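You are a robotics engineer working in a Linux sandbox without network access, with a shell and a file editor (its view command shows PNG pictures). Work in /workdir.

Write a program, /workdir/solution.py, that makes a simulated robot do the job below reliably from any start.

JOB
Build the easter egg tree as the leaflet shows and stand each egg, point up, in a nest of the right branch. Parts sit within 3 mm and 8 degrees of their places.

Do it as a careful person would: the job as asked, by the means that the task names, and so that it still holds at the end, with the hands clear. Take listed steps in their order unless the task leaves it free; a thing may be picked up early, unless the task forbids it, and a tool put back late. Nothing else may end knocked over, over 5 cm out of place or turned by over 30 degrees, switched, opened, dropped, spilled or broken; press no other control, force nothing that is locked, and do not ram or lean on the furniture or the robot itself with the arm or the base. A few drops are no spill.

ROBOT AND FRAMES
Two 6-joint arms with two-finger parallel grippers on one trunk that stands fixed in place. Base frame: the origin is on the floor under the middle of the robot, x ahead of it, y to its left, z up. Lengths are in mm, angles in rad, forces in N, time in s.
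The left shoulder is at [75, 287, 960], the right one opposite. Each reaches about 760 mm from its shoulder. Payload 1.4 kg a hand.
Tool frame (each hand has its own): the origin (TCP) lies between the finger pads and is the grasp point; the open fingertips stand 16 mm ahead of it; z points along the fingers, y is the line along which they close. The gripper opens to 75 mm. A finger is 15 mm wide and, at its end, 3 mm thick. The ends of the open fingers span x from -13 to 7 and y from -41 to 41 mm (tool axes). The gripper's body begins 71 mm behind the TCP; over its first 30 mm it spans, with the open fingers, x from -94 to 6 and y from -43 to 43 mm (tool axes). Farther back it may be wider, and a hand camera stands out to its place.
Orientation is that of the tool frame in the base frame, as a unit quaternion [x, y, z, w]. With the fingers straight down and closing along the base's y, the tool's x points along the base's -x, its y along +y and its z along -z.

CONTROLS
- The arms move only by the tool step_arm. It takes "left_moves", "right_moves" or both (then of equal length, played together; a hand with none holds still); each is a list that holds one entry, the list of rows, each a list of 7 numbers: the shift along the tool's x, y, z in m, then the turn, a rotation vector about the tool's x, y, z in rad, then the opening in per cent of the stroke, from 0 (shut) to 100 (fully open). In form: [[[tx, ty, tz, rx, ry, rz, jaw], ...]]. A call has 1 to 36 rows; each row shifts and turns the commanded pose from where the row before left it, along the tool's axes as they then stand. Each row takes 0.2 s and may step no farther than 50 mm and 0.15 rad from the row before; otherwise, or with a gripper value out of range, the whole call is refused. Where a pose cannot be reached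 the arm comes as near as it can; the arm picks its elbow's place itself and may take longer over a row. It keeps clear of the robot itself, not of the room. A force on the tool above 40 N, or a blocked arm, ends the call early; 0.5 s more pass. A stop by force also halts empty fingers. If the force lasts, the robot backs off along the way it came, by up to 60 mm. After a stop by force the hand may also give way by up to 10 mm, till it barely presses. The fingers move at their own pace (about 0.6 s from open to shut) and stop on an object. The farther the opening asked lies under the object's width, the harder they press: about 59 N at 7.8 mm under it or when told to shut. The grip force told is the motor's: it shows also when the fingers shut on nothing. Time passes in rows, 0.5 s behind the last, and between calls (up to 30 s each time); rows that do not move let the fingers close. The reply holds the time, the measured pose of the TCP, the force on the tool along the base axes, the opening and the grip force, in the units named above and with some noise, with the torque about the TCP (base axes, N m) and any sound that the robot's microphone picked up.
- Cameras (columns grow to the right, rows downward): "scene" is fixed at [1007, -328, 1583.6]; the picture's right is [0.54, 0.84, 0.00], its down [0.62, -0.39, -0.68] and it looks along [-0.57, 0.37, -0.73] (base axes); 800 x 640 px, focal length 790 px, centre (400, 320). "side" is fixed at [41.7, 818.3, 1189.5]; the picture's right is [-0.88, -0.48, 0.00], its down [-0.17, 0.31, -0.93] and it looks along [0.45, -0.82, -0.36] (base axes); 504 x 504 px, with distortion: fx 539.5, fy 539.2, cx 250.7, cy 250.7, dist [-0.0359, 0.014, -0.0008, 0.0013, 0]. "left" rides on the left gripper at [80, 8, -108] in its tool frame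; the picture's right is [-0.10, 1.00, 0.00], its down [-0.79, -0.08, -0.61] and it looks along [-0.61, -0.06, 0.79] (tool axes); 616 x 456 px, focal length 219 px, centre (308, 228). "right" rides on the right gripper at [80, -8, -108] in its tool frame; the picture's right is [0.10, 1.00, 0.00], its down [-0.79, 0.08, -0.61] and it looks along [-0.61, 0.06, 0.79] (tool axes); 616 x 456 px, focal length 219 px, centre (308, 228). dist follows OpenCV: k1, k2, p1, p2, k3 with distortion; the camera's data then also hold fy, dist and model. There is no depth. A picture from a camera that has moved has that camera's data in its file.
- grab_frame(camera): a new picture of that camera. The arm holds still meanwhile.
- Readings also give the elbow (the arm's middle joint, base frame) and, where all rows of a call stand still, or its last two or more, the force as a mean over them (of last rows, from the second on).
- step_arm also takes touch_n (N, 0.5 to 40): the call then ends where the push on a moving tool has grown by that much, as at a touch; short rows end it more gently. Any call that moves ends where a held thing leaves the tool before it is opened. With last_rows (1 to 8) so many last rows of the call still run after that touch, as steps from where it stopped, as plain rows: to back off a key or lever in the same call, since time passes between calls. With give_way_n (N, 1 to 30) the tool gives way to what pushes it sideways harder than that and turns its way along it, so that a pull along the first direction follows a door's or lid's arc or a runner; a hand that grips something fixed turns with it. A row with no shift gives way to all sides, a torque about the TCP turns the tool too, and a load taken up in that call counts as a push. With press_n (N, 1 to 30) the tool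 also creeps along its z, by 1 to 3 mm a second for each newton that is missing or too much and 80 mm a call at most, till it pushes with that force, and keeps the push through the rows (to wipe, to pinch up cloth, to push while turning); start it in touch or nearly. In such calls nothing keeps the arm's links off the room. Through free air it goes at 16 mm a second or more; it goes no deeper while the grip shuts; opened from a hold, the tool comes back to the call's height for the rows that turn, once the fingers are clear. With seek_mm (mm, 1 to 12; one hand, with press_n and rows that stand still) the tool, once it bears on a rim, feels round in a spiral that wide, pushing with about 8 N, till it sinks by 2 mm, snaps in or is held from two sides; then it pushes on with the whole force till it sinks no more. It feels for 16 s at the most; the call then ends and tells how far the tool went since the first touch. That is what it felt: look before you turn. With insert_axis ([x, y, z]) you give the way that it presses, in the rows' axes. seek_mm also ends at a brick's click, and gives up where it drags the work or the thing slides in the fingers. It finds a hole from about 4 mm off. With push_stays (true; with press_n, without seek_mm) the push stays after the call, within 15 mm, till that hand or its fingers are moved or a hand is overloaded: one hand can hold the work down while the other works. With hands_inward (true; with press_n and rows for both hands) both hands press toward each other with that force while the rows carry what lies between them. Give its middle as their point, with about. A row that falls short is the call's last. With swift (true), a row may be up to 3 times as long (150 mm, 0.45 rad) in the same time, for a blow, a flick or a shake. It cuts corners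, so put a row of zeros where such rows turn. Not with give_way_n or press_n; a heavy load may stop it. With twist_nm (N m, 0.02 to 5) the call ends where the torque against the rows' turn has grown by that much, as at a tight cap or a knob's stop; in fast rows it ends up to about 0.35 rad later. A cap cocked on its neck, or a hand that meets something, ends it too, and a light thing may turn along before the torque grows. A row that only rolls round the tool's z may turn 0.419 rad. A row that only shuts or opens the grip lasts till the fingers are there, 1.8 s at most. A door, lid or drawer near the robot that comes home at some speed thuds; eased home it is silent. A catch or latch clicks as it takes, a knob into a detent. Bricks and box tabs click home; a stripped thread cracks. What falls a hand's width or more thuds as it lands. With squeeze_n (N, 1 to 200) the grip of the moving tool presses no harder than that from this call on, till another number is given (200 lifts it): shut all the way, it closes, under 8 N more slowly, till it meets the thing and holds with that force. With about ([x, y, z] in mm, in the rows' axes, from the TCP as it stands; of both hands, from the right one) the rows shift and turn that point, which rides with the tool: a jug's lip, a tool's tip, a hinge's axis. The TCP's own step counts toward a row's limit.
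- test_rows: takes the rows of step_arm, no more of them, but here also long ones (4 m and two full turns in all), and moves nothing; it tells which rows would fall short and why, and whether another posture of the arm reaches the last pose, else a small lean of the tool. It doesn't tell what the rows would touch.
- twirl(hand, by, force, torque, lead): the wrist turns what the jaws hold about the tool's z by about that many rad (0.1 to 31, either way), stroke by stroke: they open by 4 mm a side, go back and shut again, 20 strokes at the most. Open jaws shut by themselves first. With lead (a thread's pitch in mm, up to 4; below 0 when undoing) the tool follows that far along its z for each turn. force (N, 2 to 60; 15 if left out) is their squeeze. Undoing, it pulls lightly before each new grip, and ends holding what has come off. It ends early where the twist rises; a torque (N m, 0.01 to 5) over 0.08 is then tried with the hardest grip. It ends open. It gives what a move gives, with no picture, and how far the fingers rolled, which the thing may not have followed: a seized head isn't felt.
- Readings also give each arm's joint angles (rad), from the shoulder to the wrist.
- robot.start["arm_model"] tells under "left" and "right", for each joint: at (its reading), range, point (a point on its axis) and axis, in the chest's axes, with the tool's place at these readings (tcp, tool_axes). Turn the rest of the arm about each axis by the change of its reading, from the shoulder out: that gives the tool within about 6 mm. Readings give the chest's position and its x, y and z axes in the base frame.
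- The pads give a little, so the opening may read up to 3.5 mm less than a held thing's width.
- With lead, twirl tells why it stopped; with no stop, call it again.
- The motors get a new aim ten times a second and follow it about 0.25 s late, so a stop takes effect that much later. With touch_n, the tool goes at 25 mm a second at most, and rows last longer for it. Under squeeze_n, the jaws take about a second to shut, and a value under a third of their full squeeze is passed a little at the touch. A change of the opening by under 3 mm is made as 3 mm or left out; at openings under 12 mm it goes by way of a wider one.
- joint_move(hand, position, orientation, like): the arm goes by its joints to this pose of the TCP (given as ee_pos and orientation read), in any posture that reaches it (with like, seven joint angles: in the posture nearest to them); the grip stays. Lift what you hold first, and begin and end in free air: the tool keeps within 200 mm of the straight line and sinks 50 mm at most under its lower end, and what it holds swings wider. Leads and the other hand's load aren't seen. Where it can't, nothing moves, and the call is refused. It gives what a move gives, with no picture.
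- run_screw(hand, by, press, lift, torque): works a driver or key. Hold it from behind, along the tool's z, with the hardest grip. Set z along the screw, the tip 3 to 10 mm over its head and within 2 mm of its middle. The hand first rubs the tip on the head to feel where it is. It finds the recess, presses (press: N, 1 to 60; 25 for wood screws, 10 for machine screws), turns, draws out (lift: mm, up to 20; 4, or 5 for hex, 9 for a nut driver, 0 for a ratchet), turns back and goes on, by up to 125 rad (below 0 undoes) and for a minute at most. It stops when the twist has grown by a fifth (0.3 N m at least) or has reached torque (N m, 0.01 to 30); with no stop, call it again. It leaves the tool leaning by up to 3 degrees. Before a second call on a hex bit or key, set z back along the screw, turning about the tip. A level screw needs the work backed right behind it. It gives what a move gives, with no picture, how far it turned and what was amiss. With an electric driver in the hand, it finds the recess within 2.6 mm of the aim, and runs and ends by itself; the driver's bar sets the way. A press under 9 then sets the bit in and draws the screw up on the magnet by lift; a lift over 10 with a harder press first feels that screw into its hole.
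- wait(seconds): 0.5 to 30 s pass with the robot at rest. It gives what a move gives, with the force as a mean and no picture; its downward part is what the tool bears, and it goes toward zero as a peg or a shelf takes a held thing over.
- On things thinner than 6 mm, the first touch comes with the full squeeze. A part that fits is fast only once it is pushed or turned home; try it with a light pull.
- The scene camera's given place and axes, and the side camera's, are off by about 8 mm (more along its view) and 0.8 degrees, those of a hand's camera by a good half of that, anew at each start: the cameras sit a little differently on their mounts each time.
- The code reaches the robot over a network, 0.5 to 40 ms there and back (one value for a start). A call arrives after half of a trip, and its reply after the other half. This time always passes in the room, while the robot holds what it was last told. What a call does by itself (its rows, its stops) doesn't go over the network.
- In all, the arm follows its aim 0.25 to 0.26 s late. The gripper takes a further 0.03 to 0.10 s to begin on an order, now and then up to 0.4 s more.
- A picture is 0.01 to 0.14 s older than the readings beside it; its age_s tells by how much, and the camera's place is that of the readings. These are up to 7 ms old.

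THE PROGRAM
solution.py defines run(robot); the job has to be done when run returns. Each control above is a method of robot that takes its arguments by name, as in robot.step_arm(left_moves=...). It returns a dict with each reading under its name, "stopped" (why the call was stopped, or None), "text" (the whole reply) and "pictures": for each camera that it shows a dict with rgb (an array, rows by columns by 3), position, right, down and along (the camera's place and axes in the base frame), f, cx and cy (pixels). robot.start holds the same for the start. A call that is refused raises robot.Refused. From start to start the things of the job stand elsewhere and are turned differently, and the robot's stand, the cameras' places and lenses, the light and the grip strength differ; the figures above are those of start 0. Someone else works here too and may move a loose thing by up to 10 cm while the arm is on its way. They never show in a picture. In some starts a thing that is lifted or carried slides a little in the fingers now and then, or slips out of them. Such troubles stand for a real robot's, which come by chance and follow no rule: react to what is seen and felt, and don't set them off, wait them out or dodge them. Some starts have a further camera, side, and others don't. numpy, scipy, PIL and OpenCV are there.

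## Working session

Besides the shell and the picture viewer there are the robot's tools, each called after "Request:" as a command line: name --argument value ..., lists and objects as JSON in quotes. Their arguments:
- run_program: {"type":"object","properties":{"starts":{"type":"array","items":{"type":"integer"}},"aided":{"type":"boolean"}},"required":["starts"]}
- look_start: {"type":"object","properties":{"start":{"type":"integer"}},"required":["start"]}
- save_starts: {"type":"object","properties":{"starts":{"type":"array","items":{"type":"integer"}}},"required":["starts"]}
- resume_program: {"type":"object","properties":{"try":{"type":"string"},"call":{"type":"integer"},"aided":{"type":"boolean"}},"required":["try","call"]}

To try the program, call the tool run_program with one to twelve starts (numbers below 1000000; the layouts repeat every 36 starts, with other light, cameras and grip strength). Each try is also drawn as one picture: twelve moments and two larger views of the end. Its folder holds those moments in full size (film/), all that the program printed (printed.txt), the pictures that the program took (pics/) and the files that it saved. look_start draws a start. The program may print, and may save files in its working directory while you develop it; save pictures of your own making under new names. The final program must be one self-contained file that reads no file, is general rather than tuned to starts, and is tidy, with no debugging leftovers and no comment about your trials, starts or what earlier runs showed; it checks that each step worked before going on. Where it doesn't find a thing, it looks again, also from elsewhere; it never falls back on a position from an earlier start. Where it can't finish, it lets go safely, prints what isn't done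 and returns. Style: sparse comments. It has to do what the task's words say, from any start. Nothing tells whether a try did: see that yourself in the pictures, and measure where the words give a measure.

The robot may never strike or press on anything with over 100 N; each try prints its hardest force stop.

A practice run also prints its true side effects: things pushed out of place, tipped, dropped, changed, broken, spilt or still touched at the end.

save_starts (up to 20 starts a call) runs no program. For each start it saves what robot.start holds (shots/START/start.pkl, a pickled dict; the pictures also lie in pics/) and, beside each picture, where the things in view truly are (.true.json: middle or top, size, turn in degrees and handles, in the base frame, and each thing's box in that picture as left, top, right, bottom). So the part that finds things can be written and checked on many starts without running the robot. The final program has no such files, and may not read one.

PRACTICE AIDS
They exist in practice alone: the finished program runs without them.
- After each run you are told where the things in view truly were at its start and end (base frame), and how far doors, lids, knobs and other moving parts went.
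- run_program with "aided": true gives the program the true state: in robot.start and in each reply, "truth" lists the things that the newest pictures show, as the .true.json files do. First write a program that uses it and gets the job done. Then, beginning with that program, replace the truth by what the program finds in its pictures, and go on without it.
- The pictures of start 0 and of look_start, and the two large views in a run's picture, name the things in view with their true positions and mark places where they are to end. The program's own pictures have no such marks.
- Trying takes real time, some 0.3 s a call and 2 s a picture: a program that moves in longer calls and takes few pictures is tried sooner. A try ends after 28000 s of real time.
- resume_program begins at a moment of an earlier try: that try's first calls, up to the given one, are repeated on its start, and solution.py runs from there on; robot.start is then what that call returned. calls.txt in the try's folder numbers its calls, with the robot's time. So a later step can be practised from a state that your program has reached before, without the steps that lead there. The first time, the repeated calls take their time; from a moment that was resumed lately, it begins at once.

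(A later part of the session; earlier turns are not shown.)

```bash
cd /workdir && wc -l src/*.py && cat build.sh && cat src/a_geom.py src/b_shapes.py
```

```text
   80 src/a_geom.py
  163 src/b_shapes.py
  318 src/c_vision.py
  220 src/d_arm.py
  174 src/e_plan.py
  456 src/f_job.py
 1411 total
#!/bin/bash
cd /workdir
cat src/a_geom.py src/b_shapes.py src/c_vision.py src/d_arm.py src/e_plan.py src/f_job.py > dev/clean.py
if [ "$1" = final ]; then cp dev/clean.py solution.py; else cat dev/clean.py dev/hooks.py $1 > solution.py; fi
python3 -m py_compile solution.py && wc -l dev/clean.py
from collections import Counter
from functools import cache
from itertools import product, takewhile
from types import SimpleNamespace

import cv2
import numpy as np
from scipy import ndimage
from scipy.linalg import block_diag
from scipy.spatial import ConvexHull
from scipy.spatial.distance import cdist
from scipy.spatial.transform import Rotation

DEG = np.pi / 180
UP = np.array([0.0, 0.0, 1.0])


# ---------------------------------------------------------------- poses

def turn(axis, angle):
    c, s = np.cos(angle), np.sin(angle)
    i, j = (axis + 1) % 3, (axis + 2) % 3
    R = np.eye(3)
    R[i, i] = R[j, j] = c
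    R[j, i], R[i, j] = s, -s
    return R


def pose(p=(0, 0, 0), R=np.eye(3)):
    T = np.eye(4)
    T[:3, :3], T[:3, 3] = R, p
    return T


def upright(p, yaw=0.0):
    return pose(p, turn(2, yaw))


def inv(T):
    return pose(-T[:3, :3].T @ T[:3, 3], T[:3, :3].T)


def apply(T, points):
    return np.asarray(points) @ T[:3, :3].T + T[:3, 3]


def rotvec(R):
    return Rotation.from_matrix(R).as_rotvec()


def screw(d):
    return pose(d[:3], Rotation.from_rotvec(d[3:]).as_matrix())


def twist(T):
    return np.r_[T[:3, 3], rotvec(T[:3, :3])]


def shifted(T, d):
    return pose(T[:3, 3] + d, T[:3, :3])


def lean(T):
    return np.arccos(np.clip(T[2, 2], -1, 1))


def heading(T):
    return np.arctan2(T[1, 0] - T[0, 1], T[0, 0] + T[1, 1])


def wrap(angle, period=2 * np.pi):
    return (angle + period / 2) % period - period / 2


def unit(v):
    return v / np.maximum(np.linalg.norm(v, axis=-1, keepdims=True), 1e-9)


def skew(v):
    return np.array([[0, -v[2], v[1]], [v[2], 0, -v[0]], [-v[1], v[0], 0]])


# ---------------------------------------------------------------- shapes (mm)

class Solid:
    """A convex piece of one stuff. Only its edges within the heights `span` are looked for in pictures."""

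    def __init__(self, points, stuff, span=(-np.inf, np.inf)):
        points = np.asarray(points, float)
        hull = ConvexHull(points)
        self.planes, face = np.unique(hull.equations.round(4), axis=0, return_inverse=True)
        i, k = np.nonzero((hull.neighbors > np.arange(len(face))[:, None]) & (face[hull.neighbors] != face[:, None]))
        self.ends = points[np.c_[hull.simplices[i, (k + 1) % 3], hull.simplices[i, (k + 2) % 3]]]
        self.faces = np.c_[face[i], face[hull.neighbors[i, k]]]
        self.sharp = self.planes[self.faces, :3].prod(1).sum(1) < 0.5
        self.triangles, self.normals = points[hull.simplices], hull.equations[:, :3]
        self.points, self.stuff, self.span = points[hull.vertices], STUFFS.index(stuff), span
        self.centre = (points.min(0) + points.max(0)) / 2
        self.radius = np.linalg.norm(points - self.centre, axis=1).max()

    def distance(self, points):
        return (points @ self.planes[:, :3].T + self.planes[:, 3]).max(1)


def box(x, y, z):
    return [(a, b, c) for a in x for b in y for c in z]


def lathe(profile, x=0.0, n=28):
    a = np.arange(n) * 2 * np.pi / n
    return np.concatenate([np.c_[x + r * np.cos(a), r * np.sin(a), np.full(n, z)] for r, z in profile])


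def slab(outline, half):
    return [(x, y, z) for x, z in outline for y in (-half, half)]


def peg(z0, z1):
    return Solid(box((-6.1, 6.1), (-6.1, 6.1), (z0, z1)), 'trunk')


def board_shape():
    rim = ((2.3, 0), (0.7, -0.7), (0, -2.3), (0, -9.5), (0.9, -11.3))
    return [Solid([p for cut, z in rim for p in box((cut - 149.8, 149.8 - cut), (cut - 370, 370 - cut), (z,))], 'board')]


def foot_shape():
    return [Solid(lathe([(60.8, 7.3), (59.5, 15.5), (29.3, FOOT_TOP)], n=48), 'foot'), Solid(lathe([(67, 0), (67, 6.8)]), 'board', UNSEEN)]


def branch_shape(reach):
    bar = [box(side * np.array(x), side * np.array(y), (0, BAR_TOP - 0.2))
           for side in (-1, 1) for x, y in (((7, reach - 21), (-12.3, 12.3)), ((-7, 7), (7, 12.3)))]
    return [Solid(points, 'branch') for points in bar] + [
        Solid(lathe([(22.2, 0.6), (22.9, 6), (22.9, NEST_TOP)], x), 'nest') for x in (-reach, reach)]


def egg_shape(stuff):
    a = np.linspace(0.2, np.pi - 0.2, 13)
    width = 20.85 * np.sin(a) * (1 + 0.14 * np.cos(a) + 0.05 * np.cos(a) ** 2)
    return [Solid(lathe(zip(width, 27.4 - 28 * np.cos(a)), n=20), stuff, (10, 99))]


def bird_shape():
    tail = [(-24.5, 56.5), (-28.7, 50), (-19.5, 32), (-11, 42)]
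    belly = [(-19.5, 32), (-10, 25), (0.8, 22.7), (10.5, 23.7), (21, 33), (5, 43.3), (-11, 42)]
    head = [(21, 33), (22.7, 47), (22, 54.5), (17, 59.7), (9.5, 54.5), (5, 43.3)]
    beak = [(22.7, 47), (28, 51.5), (22, 54.5)]
    wing = [(-14.6, 38.7), (8.2, 33.5), (-3.1, 27.1)]
    return [Solid(lathe([(13.5, 0), (13.5, 21.8), (11.5, 24.3)]), 'bird'), Solid(slab(wing, 7.4), 'red')] + [
        Solid(slab(outline, 7.2), 'bird') for outline in (tail, belly, head, beak)]


def hand_shape(opening):
    solids = [Solid(box((-94, 6), (-46, 46), (-101, -68)), 'grip', UNSEEN),
              Solid(lathe([(33, -101), (33, -200)], -44, 8), 'grip', UNSEEN),
              Solid(box((-20, 92), (-20, 20), (-140, -103)), 'grip', UNSEEN)]
    for side in (-1, 1):
        rings = [box((back, 6.5), side * (opening / 2 + np.array([-0.4, thick])), (z,)) for z, back, thick in
                 ((14, -5.5, 2.2), (-11, -24.3, 6.4), (-37, -43, 16.7), (-58, -92, 24), (-80, -94, 24))]
        solids += [Solid(a + b, 'grip', (-28, 20)) for a, b in zip(rings, rings[1:])]
    return solids


# Log colour of each stuff beside that of the board (red over green, green over blue, brightness), and its spread.
COLOURS = {
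    'table': ((-0.30, -0.11, -0.36), (0.04, 0.05, 0.3)),
    'board': ((0, 0, 0), (0.03, 0.045, 0.25)),
    'trunk': ((0.24, 0.12, -0.81), (0.06, 0.10, 0.3)),
    'foot': ((0.26, -0.07, -0.7), (0.12, 0.11, 0.3)),
    'branch': ((-0.42, 0.10, -0.5), (0.11, 0.08, 0.35)),
    'nest': ((0.07, 0.37, -0.49), (0.05, 0.10, 0.3)),
    'red': ((0.65, -0.12, -0.6), (0.22, 0.12, 0.3)),
    'blue': ((-0.29, -0.61, -0.5), (0.11, 0.15, 0.3)),
    'yellow': ((0.10, 0.7, -0.3), (0.06, 0.3, 0.3)),
    'bird': ((-0.04, -0.02, 0.03), (0.03, 0.06, 0.25)),
    'grip': ((-0.10, -0.21, -0.95), (0.05, 0.08, 0.35)),
}
STUFFS = list(COLOURS)
UNSEEN = (0, 0)
FOOT_TOP, TRUNK_TOP, BAR_TOP, NEST_TOP = 26.0, 34.0, 12.0, 17.3
REACH = {'long branch': 110.0, 'middle branch': 85.0, 'short branch': 57.0}
SHAPES = {
    'board': board_shape(),
    'foot': foot_shape(),
    'peg': [peg(FOOT_TOP + 1.2, 42)],
    'trunk piece': [Solid(lathe([(13.55, 0), (13.55, TRUNK_TOP)]), 'trunk'), peg(TRUNK_TOP, 62)],
    'bird': bird_shape(),
    **{kind: branch_shape(reach) for kind, reach in REACH.items()},
    **{stuff + ' egg': egg_shape(stuff) for stuff in ('red', 'blue', 'yellow')},
}


class Body:
    """A pose on a parent (None: the room), with its covariance in the body's own axes."""

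    def __init__(self, T, spread=(1, 1, 1, 1, 1, 1), parent=None):
        self.put(T, spread, parent)

    @property
    def T(self):
        return self.parent.T @ self.local if self.parent else self.local

    def put(self, T, spread, parent=None):
        self.parent, self.local, self.cov = parent, inv(parent.T) @ T if parent else T, np.zeros((6, 6))
        self.loosen(spread)

    def loosen(self, spread):
        """Add doubt: mm along and degrees about the base axes."""
        R = np.kron(np.eye(2), self.T[:3, :3])
        self.cov = self.cov + R.T @ np.diag((np.array(spread) * np.repeat([1, DEG], 3)) ** 2) @ R

    def chain(self):
        return [self] + (self.parent.chain() if self.parent else [])


class Thing(Body):
    def __init__(self, kind, T, spread, parent=None):
        super().__init__(T, spread, parent)
        self.kind, self.solids, self.checked = kind, SHAPES.get(kind), False


def cast(things, eye, rays):
    """Where rays from the eye first meet the things: depth, index of the thing, stuff and surface normal."""
    n = len(rays)
    depth, owner, stuff, normal = np.full(n, 1e4), np.full(n, -1), np.zeros(n, int), np.zeros((n, 3))
    for index, thing in enumerate(things):
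        T = thing.T
        origin, local = apply(inv(T), eye), rays @ T[:3, :3]
        for solid in thing.solids:
            to = solid.centre - origin
            near = np.flatnonzero(to @ to - np.maximum(local @ to, 0) ** 2 < solid.radius ** 2)
            if not len(near):
                continue
            slope = local[near] @ solid.planes[:, :3].T
            t = -(solid.planes[:, :3] @ origin + solid.planes[:, 3]) / np.where(slope == 0, 1e-12, slope)
            enter = np.where(slope < 0, t, -np.inf)
            first = enter.max(1)
            hit = (first < np.where(slope < 0, np.inf, t).min(1)) & (first > 20) & (first < depth[near])
            k = near[hit]
            depth[k], owner[k], stuff[k] = first[hit], index, solid.stuff
            normal[k] = solid.planes[enter[hit].argmax(1), :3] @ T[:3, :3].T
    return depth, owner, stuff, normal
```

```bash
cd /workdir && cat src/c_vision.py
```

```text
# ---------------------------------------------------------------- seeing

def mode(samples, start, width):
    for _ in range(6):
        weight = np.exp(-0.5 * (((samples - start) / width) ** 2).sum(1))
        start = (weight @ samples + 2 * start) / (weight.sum() + 2)
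    return start


class View:
    """A picture from a hand camera, whose pose is the body `eye`."""

    def __init__(self, picture, eye):
        self.eye, self.f = eye, picture['f']
        self.centre = np.array([picture['cx'], picture['cy']]) - 0.5
        self.rgb = cv2.GaussianBlur(np.asarray(picture['rgb'], np.float32), (0, 0), 0.6)
        self.size = np.array(self.rgb.shape[1::-1])
        r, g, b = np.log(self.rgb + 8).transpose(2, 0, 1)
        self.tone = np.stack([r - g, g - b, (r + g + b) / 3], -1)

    def project(self, points):
        c = apply(inv(self.eye.T), points)
        return c[..., :2] / np.maximum(c[..., 2:], 1e-3) * self.f + self.centre

    def inside(self, u, border=0):
        return ((u >= border) & (u <= self.size - 1 - border)).all(-1)

    def cast(self, things, u):
        T = self.eye.T
        return cast(things, T[:3, 3], unit(np.c_[(u - self.centre) / self.f, np.ones(len(u))]) @ T[:3, :3].T)

    def grid(self, step):
        return np.mgrid[:self.size[1]:step, :self.size[0]:step][::-1].transpose(1, 2, 0)

    def at(self, image, u):
        u = np.rint(np.clip(u, 0, self.size - 1)).astype(int)
        return image[u[..., 1], u[..., 0]]

    def balance(self, things, board=None):
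        """Rate each pixel as each stuff, with the board and the table setting the colours. Returns the board's."""
        u = self.grid(8).reshape(-1, 2)
        tones, on_board = self.at(self.tone, u), self.cast(things, u)[2] == STUFFS.index('board')
        width, step = np.array([0.05, 0.07, 0.4]), np.array(COLOURS['table'][0])
        if board is None:
            fits = [np.exp(-0.5 * (((tones[:, None] - tones[on_board][::5] - d) / width) ** 2).sum(2)) for d in (0, step)]
            board = tones[on_board][::5][(fits[0][on_board].sum(0) * fits[1].sum(0)).argmax()]
        board = mode(tones[on_board], board, width)
        table = mode(tones[~on_board], board + step, width)
        light = table - step if np.mean(self.at(self.rgb, u)[on_board, 0] > 250) > 0.3 else board
        self.odds = np.empty((len(STUFFS),) + self.tone.shape[:2], np.float32)
        for i, (tone, spread) in enumerate(COLOURS.values()):
            middle = {'board': board, 'table': table, 'bird': board + tone}.get(STUFFS[i], light + tone)
            off = (self.tone - middle.astype(np.float32)) / np.float32(spread)
            self.odds[i] = (1 + np.einsum('ijk,ijk->ij', off, off) / 8) ** -5.5 / np.prod(spread) / 16
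        return board

    def outline(self, things, wanted):
        """Points on the visible edges of the wanted things, their normals in the picture and the stuff on either side."""
        eye, parts = self.eye.T[:3, 3], []
        for thing in wanted:
            T = thing.T
            origin = apply(inv(T), eye)
            for solid in thing.solids:
                front = (solid.planes[:, :3] @ origin + solid.planes[:, 3] > 0)[solid.faces]
                ends = solid.ends[(front[:, 0] != front[:, 1]) | (front.all(1) & solid.sharp)]
                gap = (6 if thing.kind == 'board' else 3) * max(np.linalg.norm(origin - solid.centre), 100) / self.f
                marks = np.r_[0, np.cumsum(np.linalg.norm(ends[:, 1] - ends[:, 0], axis=1))]
                along = np.arange(gap / 2, marks[-1], gap)
                k = np.searchsorted(marks, along) - 1
                way = unit(ends[k, 1] - ends[k, 0])
                x = ends[k, 0] + way * (along - marks[k])[:, None]
                rows = np.c_[x, apply(T, x), way @ T[:3, :3].T, np.full(len(x), things.index(thing))]
                parts.append(rows[(x[:, 2] > solid.span[0]) & (x[:, 2] < solid.span[1])])
        rows = np.concatenate(parts)
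        rows = rows[self.inside(self.project(rows[:, 3:6]), 4)]
        local, world, way, owner = rows[:, :3], rows[:, 3:6], rows[:, 6:9], rows[:, 9].astype(int)
        u, far = self.project(world), np.linalg.norm(world - eye, axis=1)
        n = unit(self.project(world + 0.1 * way) - u) @ [[0, 1], [-1, 0]]
        depth, met, stuff, normal = (a.reshape(3, len(u), *a.shape[1:])
                                     for a in self.cast(things, np.r_[u, u - 1.2 * n, u + 1.2 * n]))
        hidden = (depth[0] < far - 1) | ((met[1:] != owner) & (depth[1:] < far - 8)).any(0) | (met[1:] != owner).all(0)
        plain = (stuff[1] == stuff[2]) & ((normal[1] * normal[2]).sum(1) > 0.8) & (abs(depth[1] - depth[2]) < 8)
        keep = ~hidden & ~plain & (stuff[1:] != STUFFS.index('grip')).any(0)
        return SimpleNamespace(local=local[keep], owner=owner[keep], u=u[keep], n=n[keep], sides=stuff[1:, keep])

    def match(self, things, wanted, reach):
        """The outline, with the best edge within reach (pixels) across each point and how good that edge is."""
        m = self.outline(things, wanted)
        steps = np.arange(-reach - 5, reach + 5.1, 0.5)
        line = (m.u[:, None] + m.n[:, None] * steps[:, None]).astype(np.float32)
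        m.goal, m.weight = m.u, np.zeros(len(m.u))
        if not len(line):
            return m
        beside = (m.n @ [[0, 1], [-1, 0]]).astype(np.float32)[:, None]
        rgb = sum(cv2.remap(self.rgb, line + k * beside, None, cv2.INTER_LINEAR, borderMode=cv2.BORDER_REPLICATE)
                  for k in (-1, 0, 1)) / 3
        slope = np.linalg.norm(np.gradient(rgb, axis=1), axis=2) * 2
        pixel = np.rint(np.clip(line, 0, self.size - 1)).astype(int)
        first, second = (self.odds[side[:, None], pixel[..., 1], pixel[..., 0]] for side in m.sides)
        vote = ndimage.uniform_filter1d((first - second) / (first + second + 1), 7, axis=1)
        change = (np.roll(vote, 6, 1) - np.roll(vote, -6, 1)) / 2
        alike = np.isin(m.sides, [STUFFS.index('bird'), STUFFS.index('board')]).all(0) | (m.sides[0] == m.sides[1])
        trust = np.where(alike[:, None], 0.3 * (reach < 5), np.clip(change + 0.2 * (reach < 5), 0, 1))
        peak = (slope >= np.roll(slope, 1, 1)) & (slope >= np.roll(slope, -1, 1)) & (abs(steps) <= reach) & (slope > 2.5)
        merit = peak * trust * np.minimum(slope / 12, 1)
        j = np.clip((merit * slope ** 0.3 * np.exp(-0.5 * (steps / reach) ** 2)).argmax(1), 1, len(steps) - 2)
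        a, b, c = (slope[np.arange(len(j)), j + k] for k in (-1, 0, 1))
        m.goal = m.u + m.n * (steps[j] + np.clip(0.25 * (a - c) / np.minimum(a - 2 * b + c, -1e-6), -1, 1))[:, None]
        m.weight = merit[np.arange(len(j)), j]
        return m


def refine(views, things, free, reaches, wanted=None):
    """Move the free bodies until the things' outlines lie on the edges in the views.

    Returns, for each thing, how many outline points were in sight and which share of them found an edge.
    """
    priors = [(vars(body).pop('rest', body.local), np.linalg.inv(body.cov)) for body in free]
    for reach in reaches:
        matches = [view.match(things, wanted or things, reach) for view in views]
        for tolerance in np.array([1, 0.7, 0.5, 0.4]) * reach / 4 + 0.3:
            H, g = block_diag(*[P for _, P in priors]), np.concatenate(
                [P @ twist(inv(body.local) @ rest) for body, (rest, P) in zip(free, priors)])
            poses = np.array([thing.T for thing in things])
            for view, m in zip(views, matches):
                world = np.einsum('nij,nj->ni', poses[m.owner, :3], np.c_[m.local, np.ones(len(m.local))])
                m.miss = ((m.goal - view.project(world)) * m.n).sum(1)
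                c = apply(inv(view.eye.T), world)
                push = (np.c_[m.n, -(m.n * c[:, :2]).sum(1) / c[:, 2]] * view.f / c[:, 2:]) @ view.eye.T[:3, :3].T
                J = np.zeros((len(world), 6 * len(free)))
                for i, body in enumerate(free):
                    sign = np.array([body in thing.chain() for thing in things])[m.owner] * 1.0 - (body is view.eye)
                    k, T = np.flatnonzero(sign), body.T
                    along = push[k] @ T[:3, :3] * sign[k, None]
                    J[k, 6 * i:6 * i + 6] = np.c_[along, np.cross(apply(inv(T), world[k]), along)]
                weight = m.weight / (1 + (m.miss / tolerance) ** 2) ** 2 / max(0.7, tolerance) ** 2
                H, g = H + J.T @ (J * weight[:, None]), g + J.T @ (weight * m.miss)
            for body, d in zip(free, np.linalg.solve(H, g).reshape(-1, 6)):
                body.local = body.local @ screw(d)
    cov = np.linalg.inv(H)
    for i, body in enumerate(free):
        body.cov = cov[6 * i:6 * i + 6, 6 * i:6 * i + 6]
    for view, m in zip(views, matches):
        view.last = m
    owner = np.concatenate([m.owner for m in matches])
    found = np.concatenate([(m.weight > 0.05) & (abs(m.miss) < 1) for m in matches])
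    return {thing: ((owner == i).sum(), found[owner == i].sum() / max((owner == i).sum(), 1)) for i, thing in enumerate(things)}


# ---------------------------------------------------------------- finding

def resting(kind):
    """The ways a thing can rest on a level surface, as poses about a point of that surface."""
    def spun(T, step, end=360):
        return [upright((0, 0, 0), yaw) @ T for yaw in np.arange(0, end, step) * DEG]

    if kind in REACH:
        return spun(np.eye(4), 4, 180)
    if kind == 'bird':
        sides = [pose((0, 30 * s, 13.5), turn(0, 99 * s * DEG)) for s in (-1, 1)]
        return spun(np.eye(4), 15) + spun(sides[0], 15) + spun(sides[1], 15)
    lying = pose((-24, 0, 13.5 if kind == 'trunk piece' else 21), turn(1, np.pi / 2))
    return [np.eye(4)] + ([] if kind == 'foot' else spun(lying, 15))


@cache
def skin(kind):
    """Points spread over a thing's surface, with their normals, the area each stands for and their stuff."""
    rng, parts = np.random.default_rng(0), []
    solids = [solid for solid in SHAPES[kind] if solid.span != UNSEEN]
    for solid in solids:
        t = solid.triangles
        area = np.linalg.norm(np.cross(t[:, 1] - t[:, 0], t[:, 2] - t[:, 0]), axis=1) / 2
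        k = rng.choice(len(t), 400, p=area / area.sum())
        points = np.einsum('nk,nkj->nj', rng.dirichlet([1, 1, 1], 400), t[k])
        bare = np.flatnonzero(np.all([other is solid or other.distance(points) > 0.05 for other in solids
                                      if other is not solid] + [np.ones(400, bool)], 0))
        few = bare[:180 // len(solids)]
        parts.append((points[few], solid.normals[k[few]], np.full(len(few), area.sum() * len(bare) / 400 / len(few)),
                      np.full(len(few), solid.stuff)))
    return [np.concatenate(a) for a in zip(*parts)]


def gains(view, things):
    """For every third pixel: how much better each stuff explains it than the things do, and their depth."""
    u = view.grid(3)
    depth, _, stuff, _ = view.cast(things, u.reshape(-1, 2))
    odds, stuff = view.odds[:, ::3, ::3], stuff.reshape(u.shape[:2])
    known = np.where(stuff < 2, odds[:2].max(0), np.take_along_axis(odds, stuff[None], 0)[0])
    return np.clip(np.log((odds + 1) / (known + 1)), -2.5, 2.5), depth.reshape(u.shape[:2])


def evidence(views, maps, surface, T, shifts):
    """How much a thing posed at T and moved by each of the shifts adds to explaining the views."""
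    points, normals, area, stuff = surface
    points, normals, total = apply(T, points), normals @ T[:3, :3].T, 0
    for view, (gain, depth) in zip(views, maps):
        to_eye = view.eye.T[:3, 3] - points - shifts[:, None]
        far = np.linalg.norm(to_eye, axis=2)
        pixels = area * np.maximum((to_eye * normals).sum(2), 0) * view.f ** 2 / far ** 3
        u = view.project(points + shifts[:, None])
        col, row = np.moveaxis(((np.clip(u, 0, view.size - 3) + 1.5) / 3).astype(int), 2, 0)
        total = total + (gain[stuff, row, col] * pixels * view.inside(u) * (depth[row, col] > far - 6)).sum(1)
    return total


def candidates(views, things, kind, spots, count=4):
    """The likeliest resting poses of one more thing of this kind, among the spots, with their evidence."""
    maps, surface, rests = [gains(view, things) for view in views], skin(kind), resting(kind)
    hint = 0
    for view, (gain, _) in zip(views, maps):
        near, u = ndimage.uniform_filter(gain[SHAPES[kind][0].stuff], 3), view.project(spots + UP * 16)
        hint = hint + np.maximum(near[tuple((np.clip(u, 0, view.size - 1)[:, ::-1] / 3).astype(int).T)], 0) * view.inside(u)
    spots = spots[np.argsort(-hint)[:max(min((hint > 0.5).sum(), 900), 1)]]
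    scores = np.array([evidence(views, maps, surface, T, spots) for T in rests])
    ways = np.array([T[:3, 2] for T in rests])
    found = []
    for _ in range(count):
        i, j = np.unravel_index(scores.argmax(), scores.shape)
        if scores[i, j] > max(0, 0.3 * found[0][1] if found else 0):
            found.append((shifted(rests[i], spots[j]), scores[i, j]))
        scores[np.ix_(np.linalg.norm(ways - ways[i], axis=1) < 1.2, np.linalg.norm(spots - spots[j], axis=1) < 25)] = 0
    return found


def bird_candidates(views, things, spots, count=5):
    """The bird has the board's colour: it is sought by crisp edges, brighter inside, that nothing else explains."""
    slopes, hint = [], 0
    for view in views:
        stuff = view.cast(things, view.grid(3).reshape(-1, 2))[2].reshape(view.grid(3).shape[:2])
        bare = (ndimage.maximum_filter(stuff, 3) == ndimage.minimum_filter(stuff, 3)) & (stuff < 2)
        bare = cv2.resize(np.uint8(bare), None, fx=3, fy=3, interpolation=cv2.INTER_NEAREST)[:view.size[1], :view.size[0]]
        pale = ndimage.maximum_filter(view.odds[STUFFS.index('bird')] > view.odds[2:].max(0) / 2, 3)
        light = view.tone[..., 2]
        slope = np.dstack(np.gradient(ndimage.gaussian_filter(light, 0.8) - ndimage.gaussian_filter(light, 4))[::-1])
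        size = np.linalg.norm(slope, axis=2)
        floor = 3 * np.median(size[bare * pale > 0]) + 0.002
        slopes.append(slope * (bare * pale * size / (size ** 2 + floor ** 2))[..., None])
        u = view.project(spots + UP * 30)
        hint = hint + view.at(ndimage.uniform_filter((slopes[-1] ** 2).sum(2), 21), u) * view.inside(u)
    bird, found = Thing('bird', np.eye(4), np.ones(6)), []
    shifts = np.mgrid[-24:25:2, -24:25:2, :1].reshape(3, -1).T
    for _ in range(7):
        spot = spots[hint.argmax()]
        hint = hint * (np.linalg.norm(spots - spot, axis=1) > 40)
        for rest in resting('bird'):
            bird.local, score = shifted(rest, spot), np.zeros(len(shifts))
            for view, slope in zip(views, slopes):
                m = view.outline([bird], [bird])
                inward = m.n * np.diff(m.sides > 0, axis=0).T * np.where(m.sides[1] > 0, 1, -1)[:, None]
                u = view.project(apply(bird.T, m.local) + shifts[:, None])
                score += (view.at(slope, u) * inward).sum((1, 2)) / np.sqrt(abs(inward).sum() + 30)
            found.append((shifted(bird.T, shifts[score.argmax()]), score.max()))
    found.sort(key=lambda pair: -pair[1])
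    return [(T, score) for T, score in found[:count] if score > 0]


def shows_wing(views, bird):
    for view in views:
        side = np.sign(apply(inv(bird.T), view.eye.T[:3, 3])[1])
        u = view.project(apply(bird.T, [(x, 7.4 * side, z) for x, z in ((-8, 35), (-3, 33), (2, 33), (-3, 30))]))
        red, pale = (view.at(view.odds[STUFFS.index(stuff)], u) for stuff in ('red', 'bird'))
        if view.inside(u).all() and (red > pale).sum() >= 3:
            return True
    return False


def fit_alone(views, things, thing, T, spread, reaches):
    """Fit one thing from the pose T; returns how well its outline is borne out, its pose and covariance."""
    thing.put(T, spread, thing.parent)
    seen, share = refine(views, things, [thing], reaches, [thing])[thing]
    sharpness = sum((view.last.weight * np.exp(-2 * view.last.miss ** 2)).sum() for view in views) / max(seen, 1)
    return share + sharpness, thing.local, thing.cov


def fit_spin(views, things, thing, spread):
    """Fit a thing with a square peg, trying the turns about its own axis that the outline could mistake."""
    T = thing.T
    _, thing.local, thing.cov = max((fit_alone(views, things, thing, T @ upright((0, 0, 0), a * DEG), spread, (3, 2, 1.5))
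                                     for a in (0, 18, -18, 36, -36)), key=lambda fit: fit[0])


def find(views, things, kind, spots):
    """One more thing of this kind as the views show it, or None."""
    thing, fits = Thing(kind, np.eye(4), np.ones(6)), []
    for T, score in bird_candidates(views, things, spots) if kind == 'bird' else candidates(views, things, kind, spots):
        spread = (5, 5, 2, 10, 10, 10) if lean(T) > 1 else (5, 5, 1, 1, 1, 10)
        quality, T, _ = fit_alone(views, things + [thing], thing, T, spread, (8, 4, 2, 1.5))
        fits.append((quality * score ** 0.6, quality, T, spread))
    if not fits or max(fits, key=lambda fit: fit[0])[1] < 0.5:
        return None
    _, thing.quality, T, spread = max(fits, key=lambda fit: fit[0])
    thing.put(T, spread)
    if kind == 'trunk piece':
        fit_spin(views, things + [thing], thing, spread)
    return thing


def find_board(view, level):
    """Where a level board at this height best lies between table on all sides, as the view shows it."""
    area = Thing('board', upright((450, 0, level)), np.ones(6))
    area.solids = [Solid(box((-250, 250), (-600, 600), (-1, 0)), 'board')]
    tone = view.balance([area])
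    cells = np.mgrid[50:950:5, -800:800:5].transpose(1, 2, 0)
    u = view.project(np.dstack([cells, np.full(cells.shape[:2], level)]))
    table, board = view.at(view.odds[0], u), view.at(view.odds[1], u)
    vote = np.float32((board - table) / (board + table + 1) * view.inside(u))
    best = []
    for yaw in np.arange(-9, 10, 3) * DEG:
        off = abs(np.mgrid[-230:231:5, -440:441:5].transpose(1, 2, 0) @ turn(2, yaw)[:2, :2]) - (150, 370)
        edge = off.max(2)
        score = cv2.filter2D(vote, -1, np.float32(np.where(edge < 0, 0.3 + 0.7 * (edge > -40), -1.0 * (edge < 40))),
                             borderType=cv2.BORDER_CONSTANT)
        best.append((score.max(), yaw, *cells.reshape(-1, 2)[score.argmax()]))
    _, yaw, x, y = max(best)
    return upright((x, y, level), yaw), tone
```

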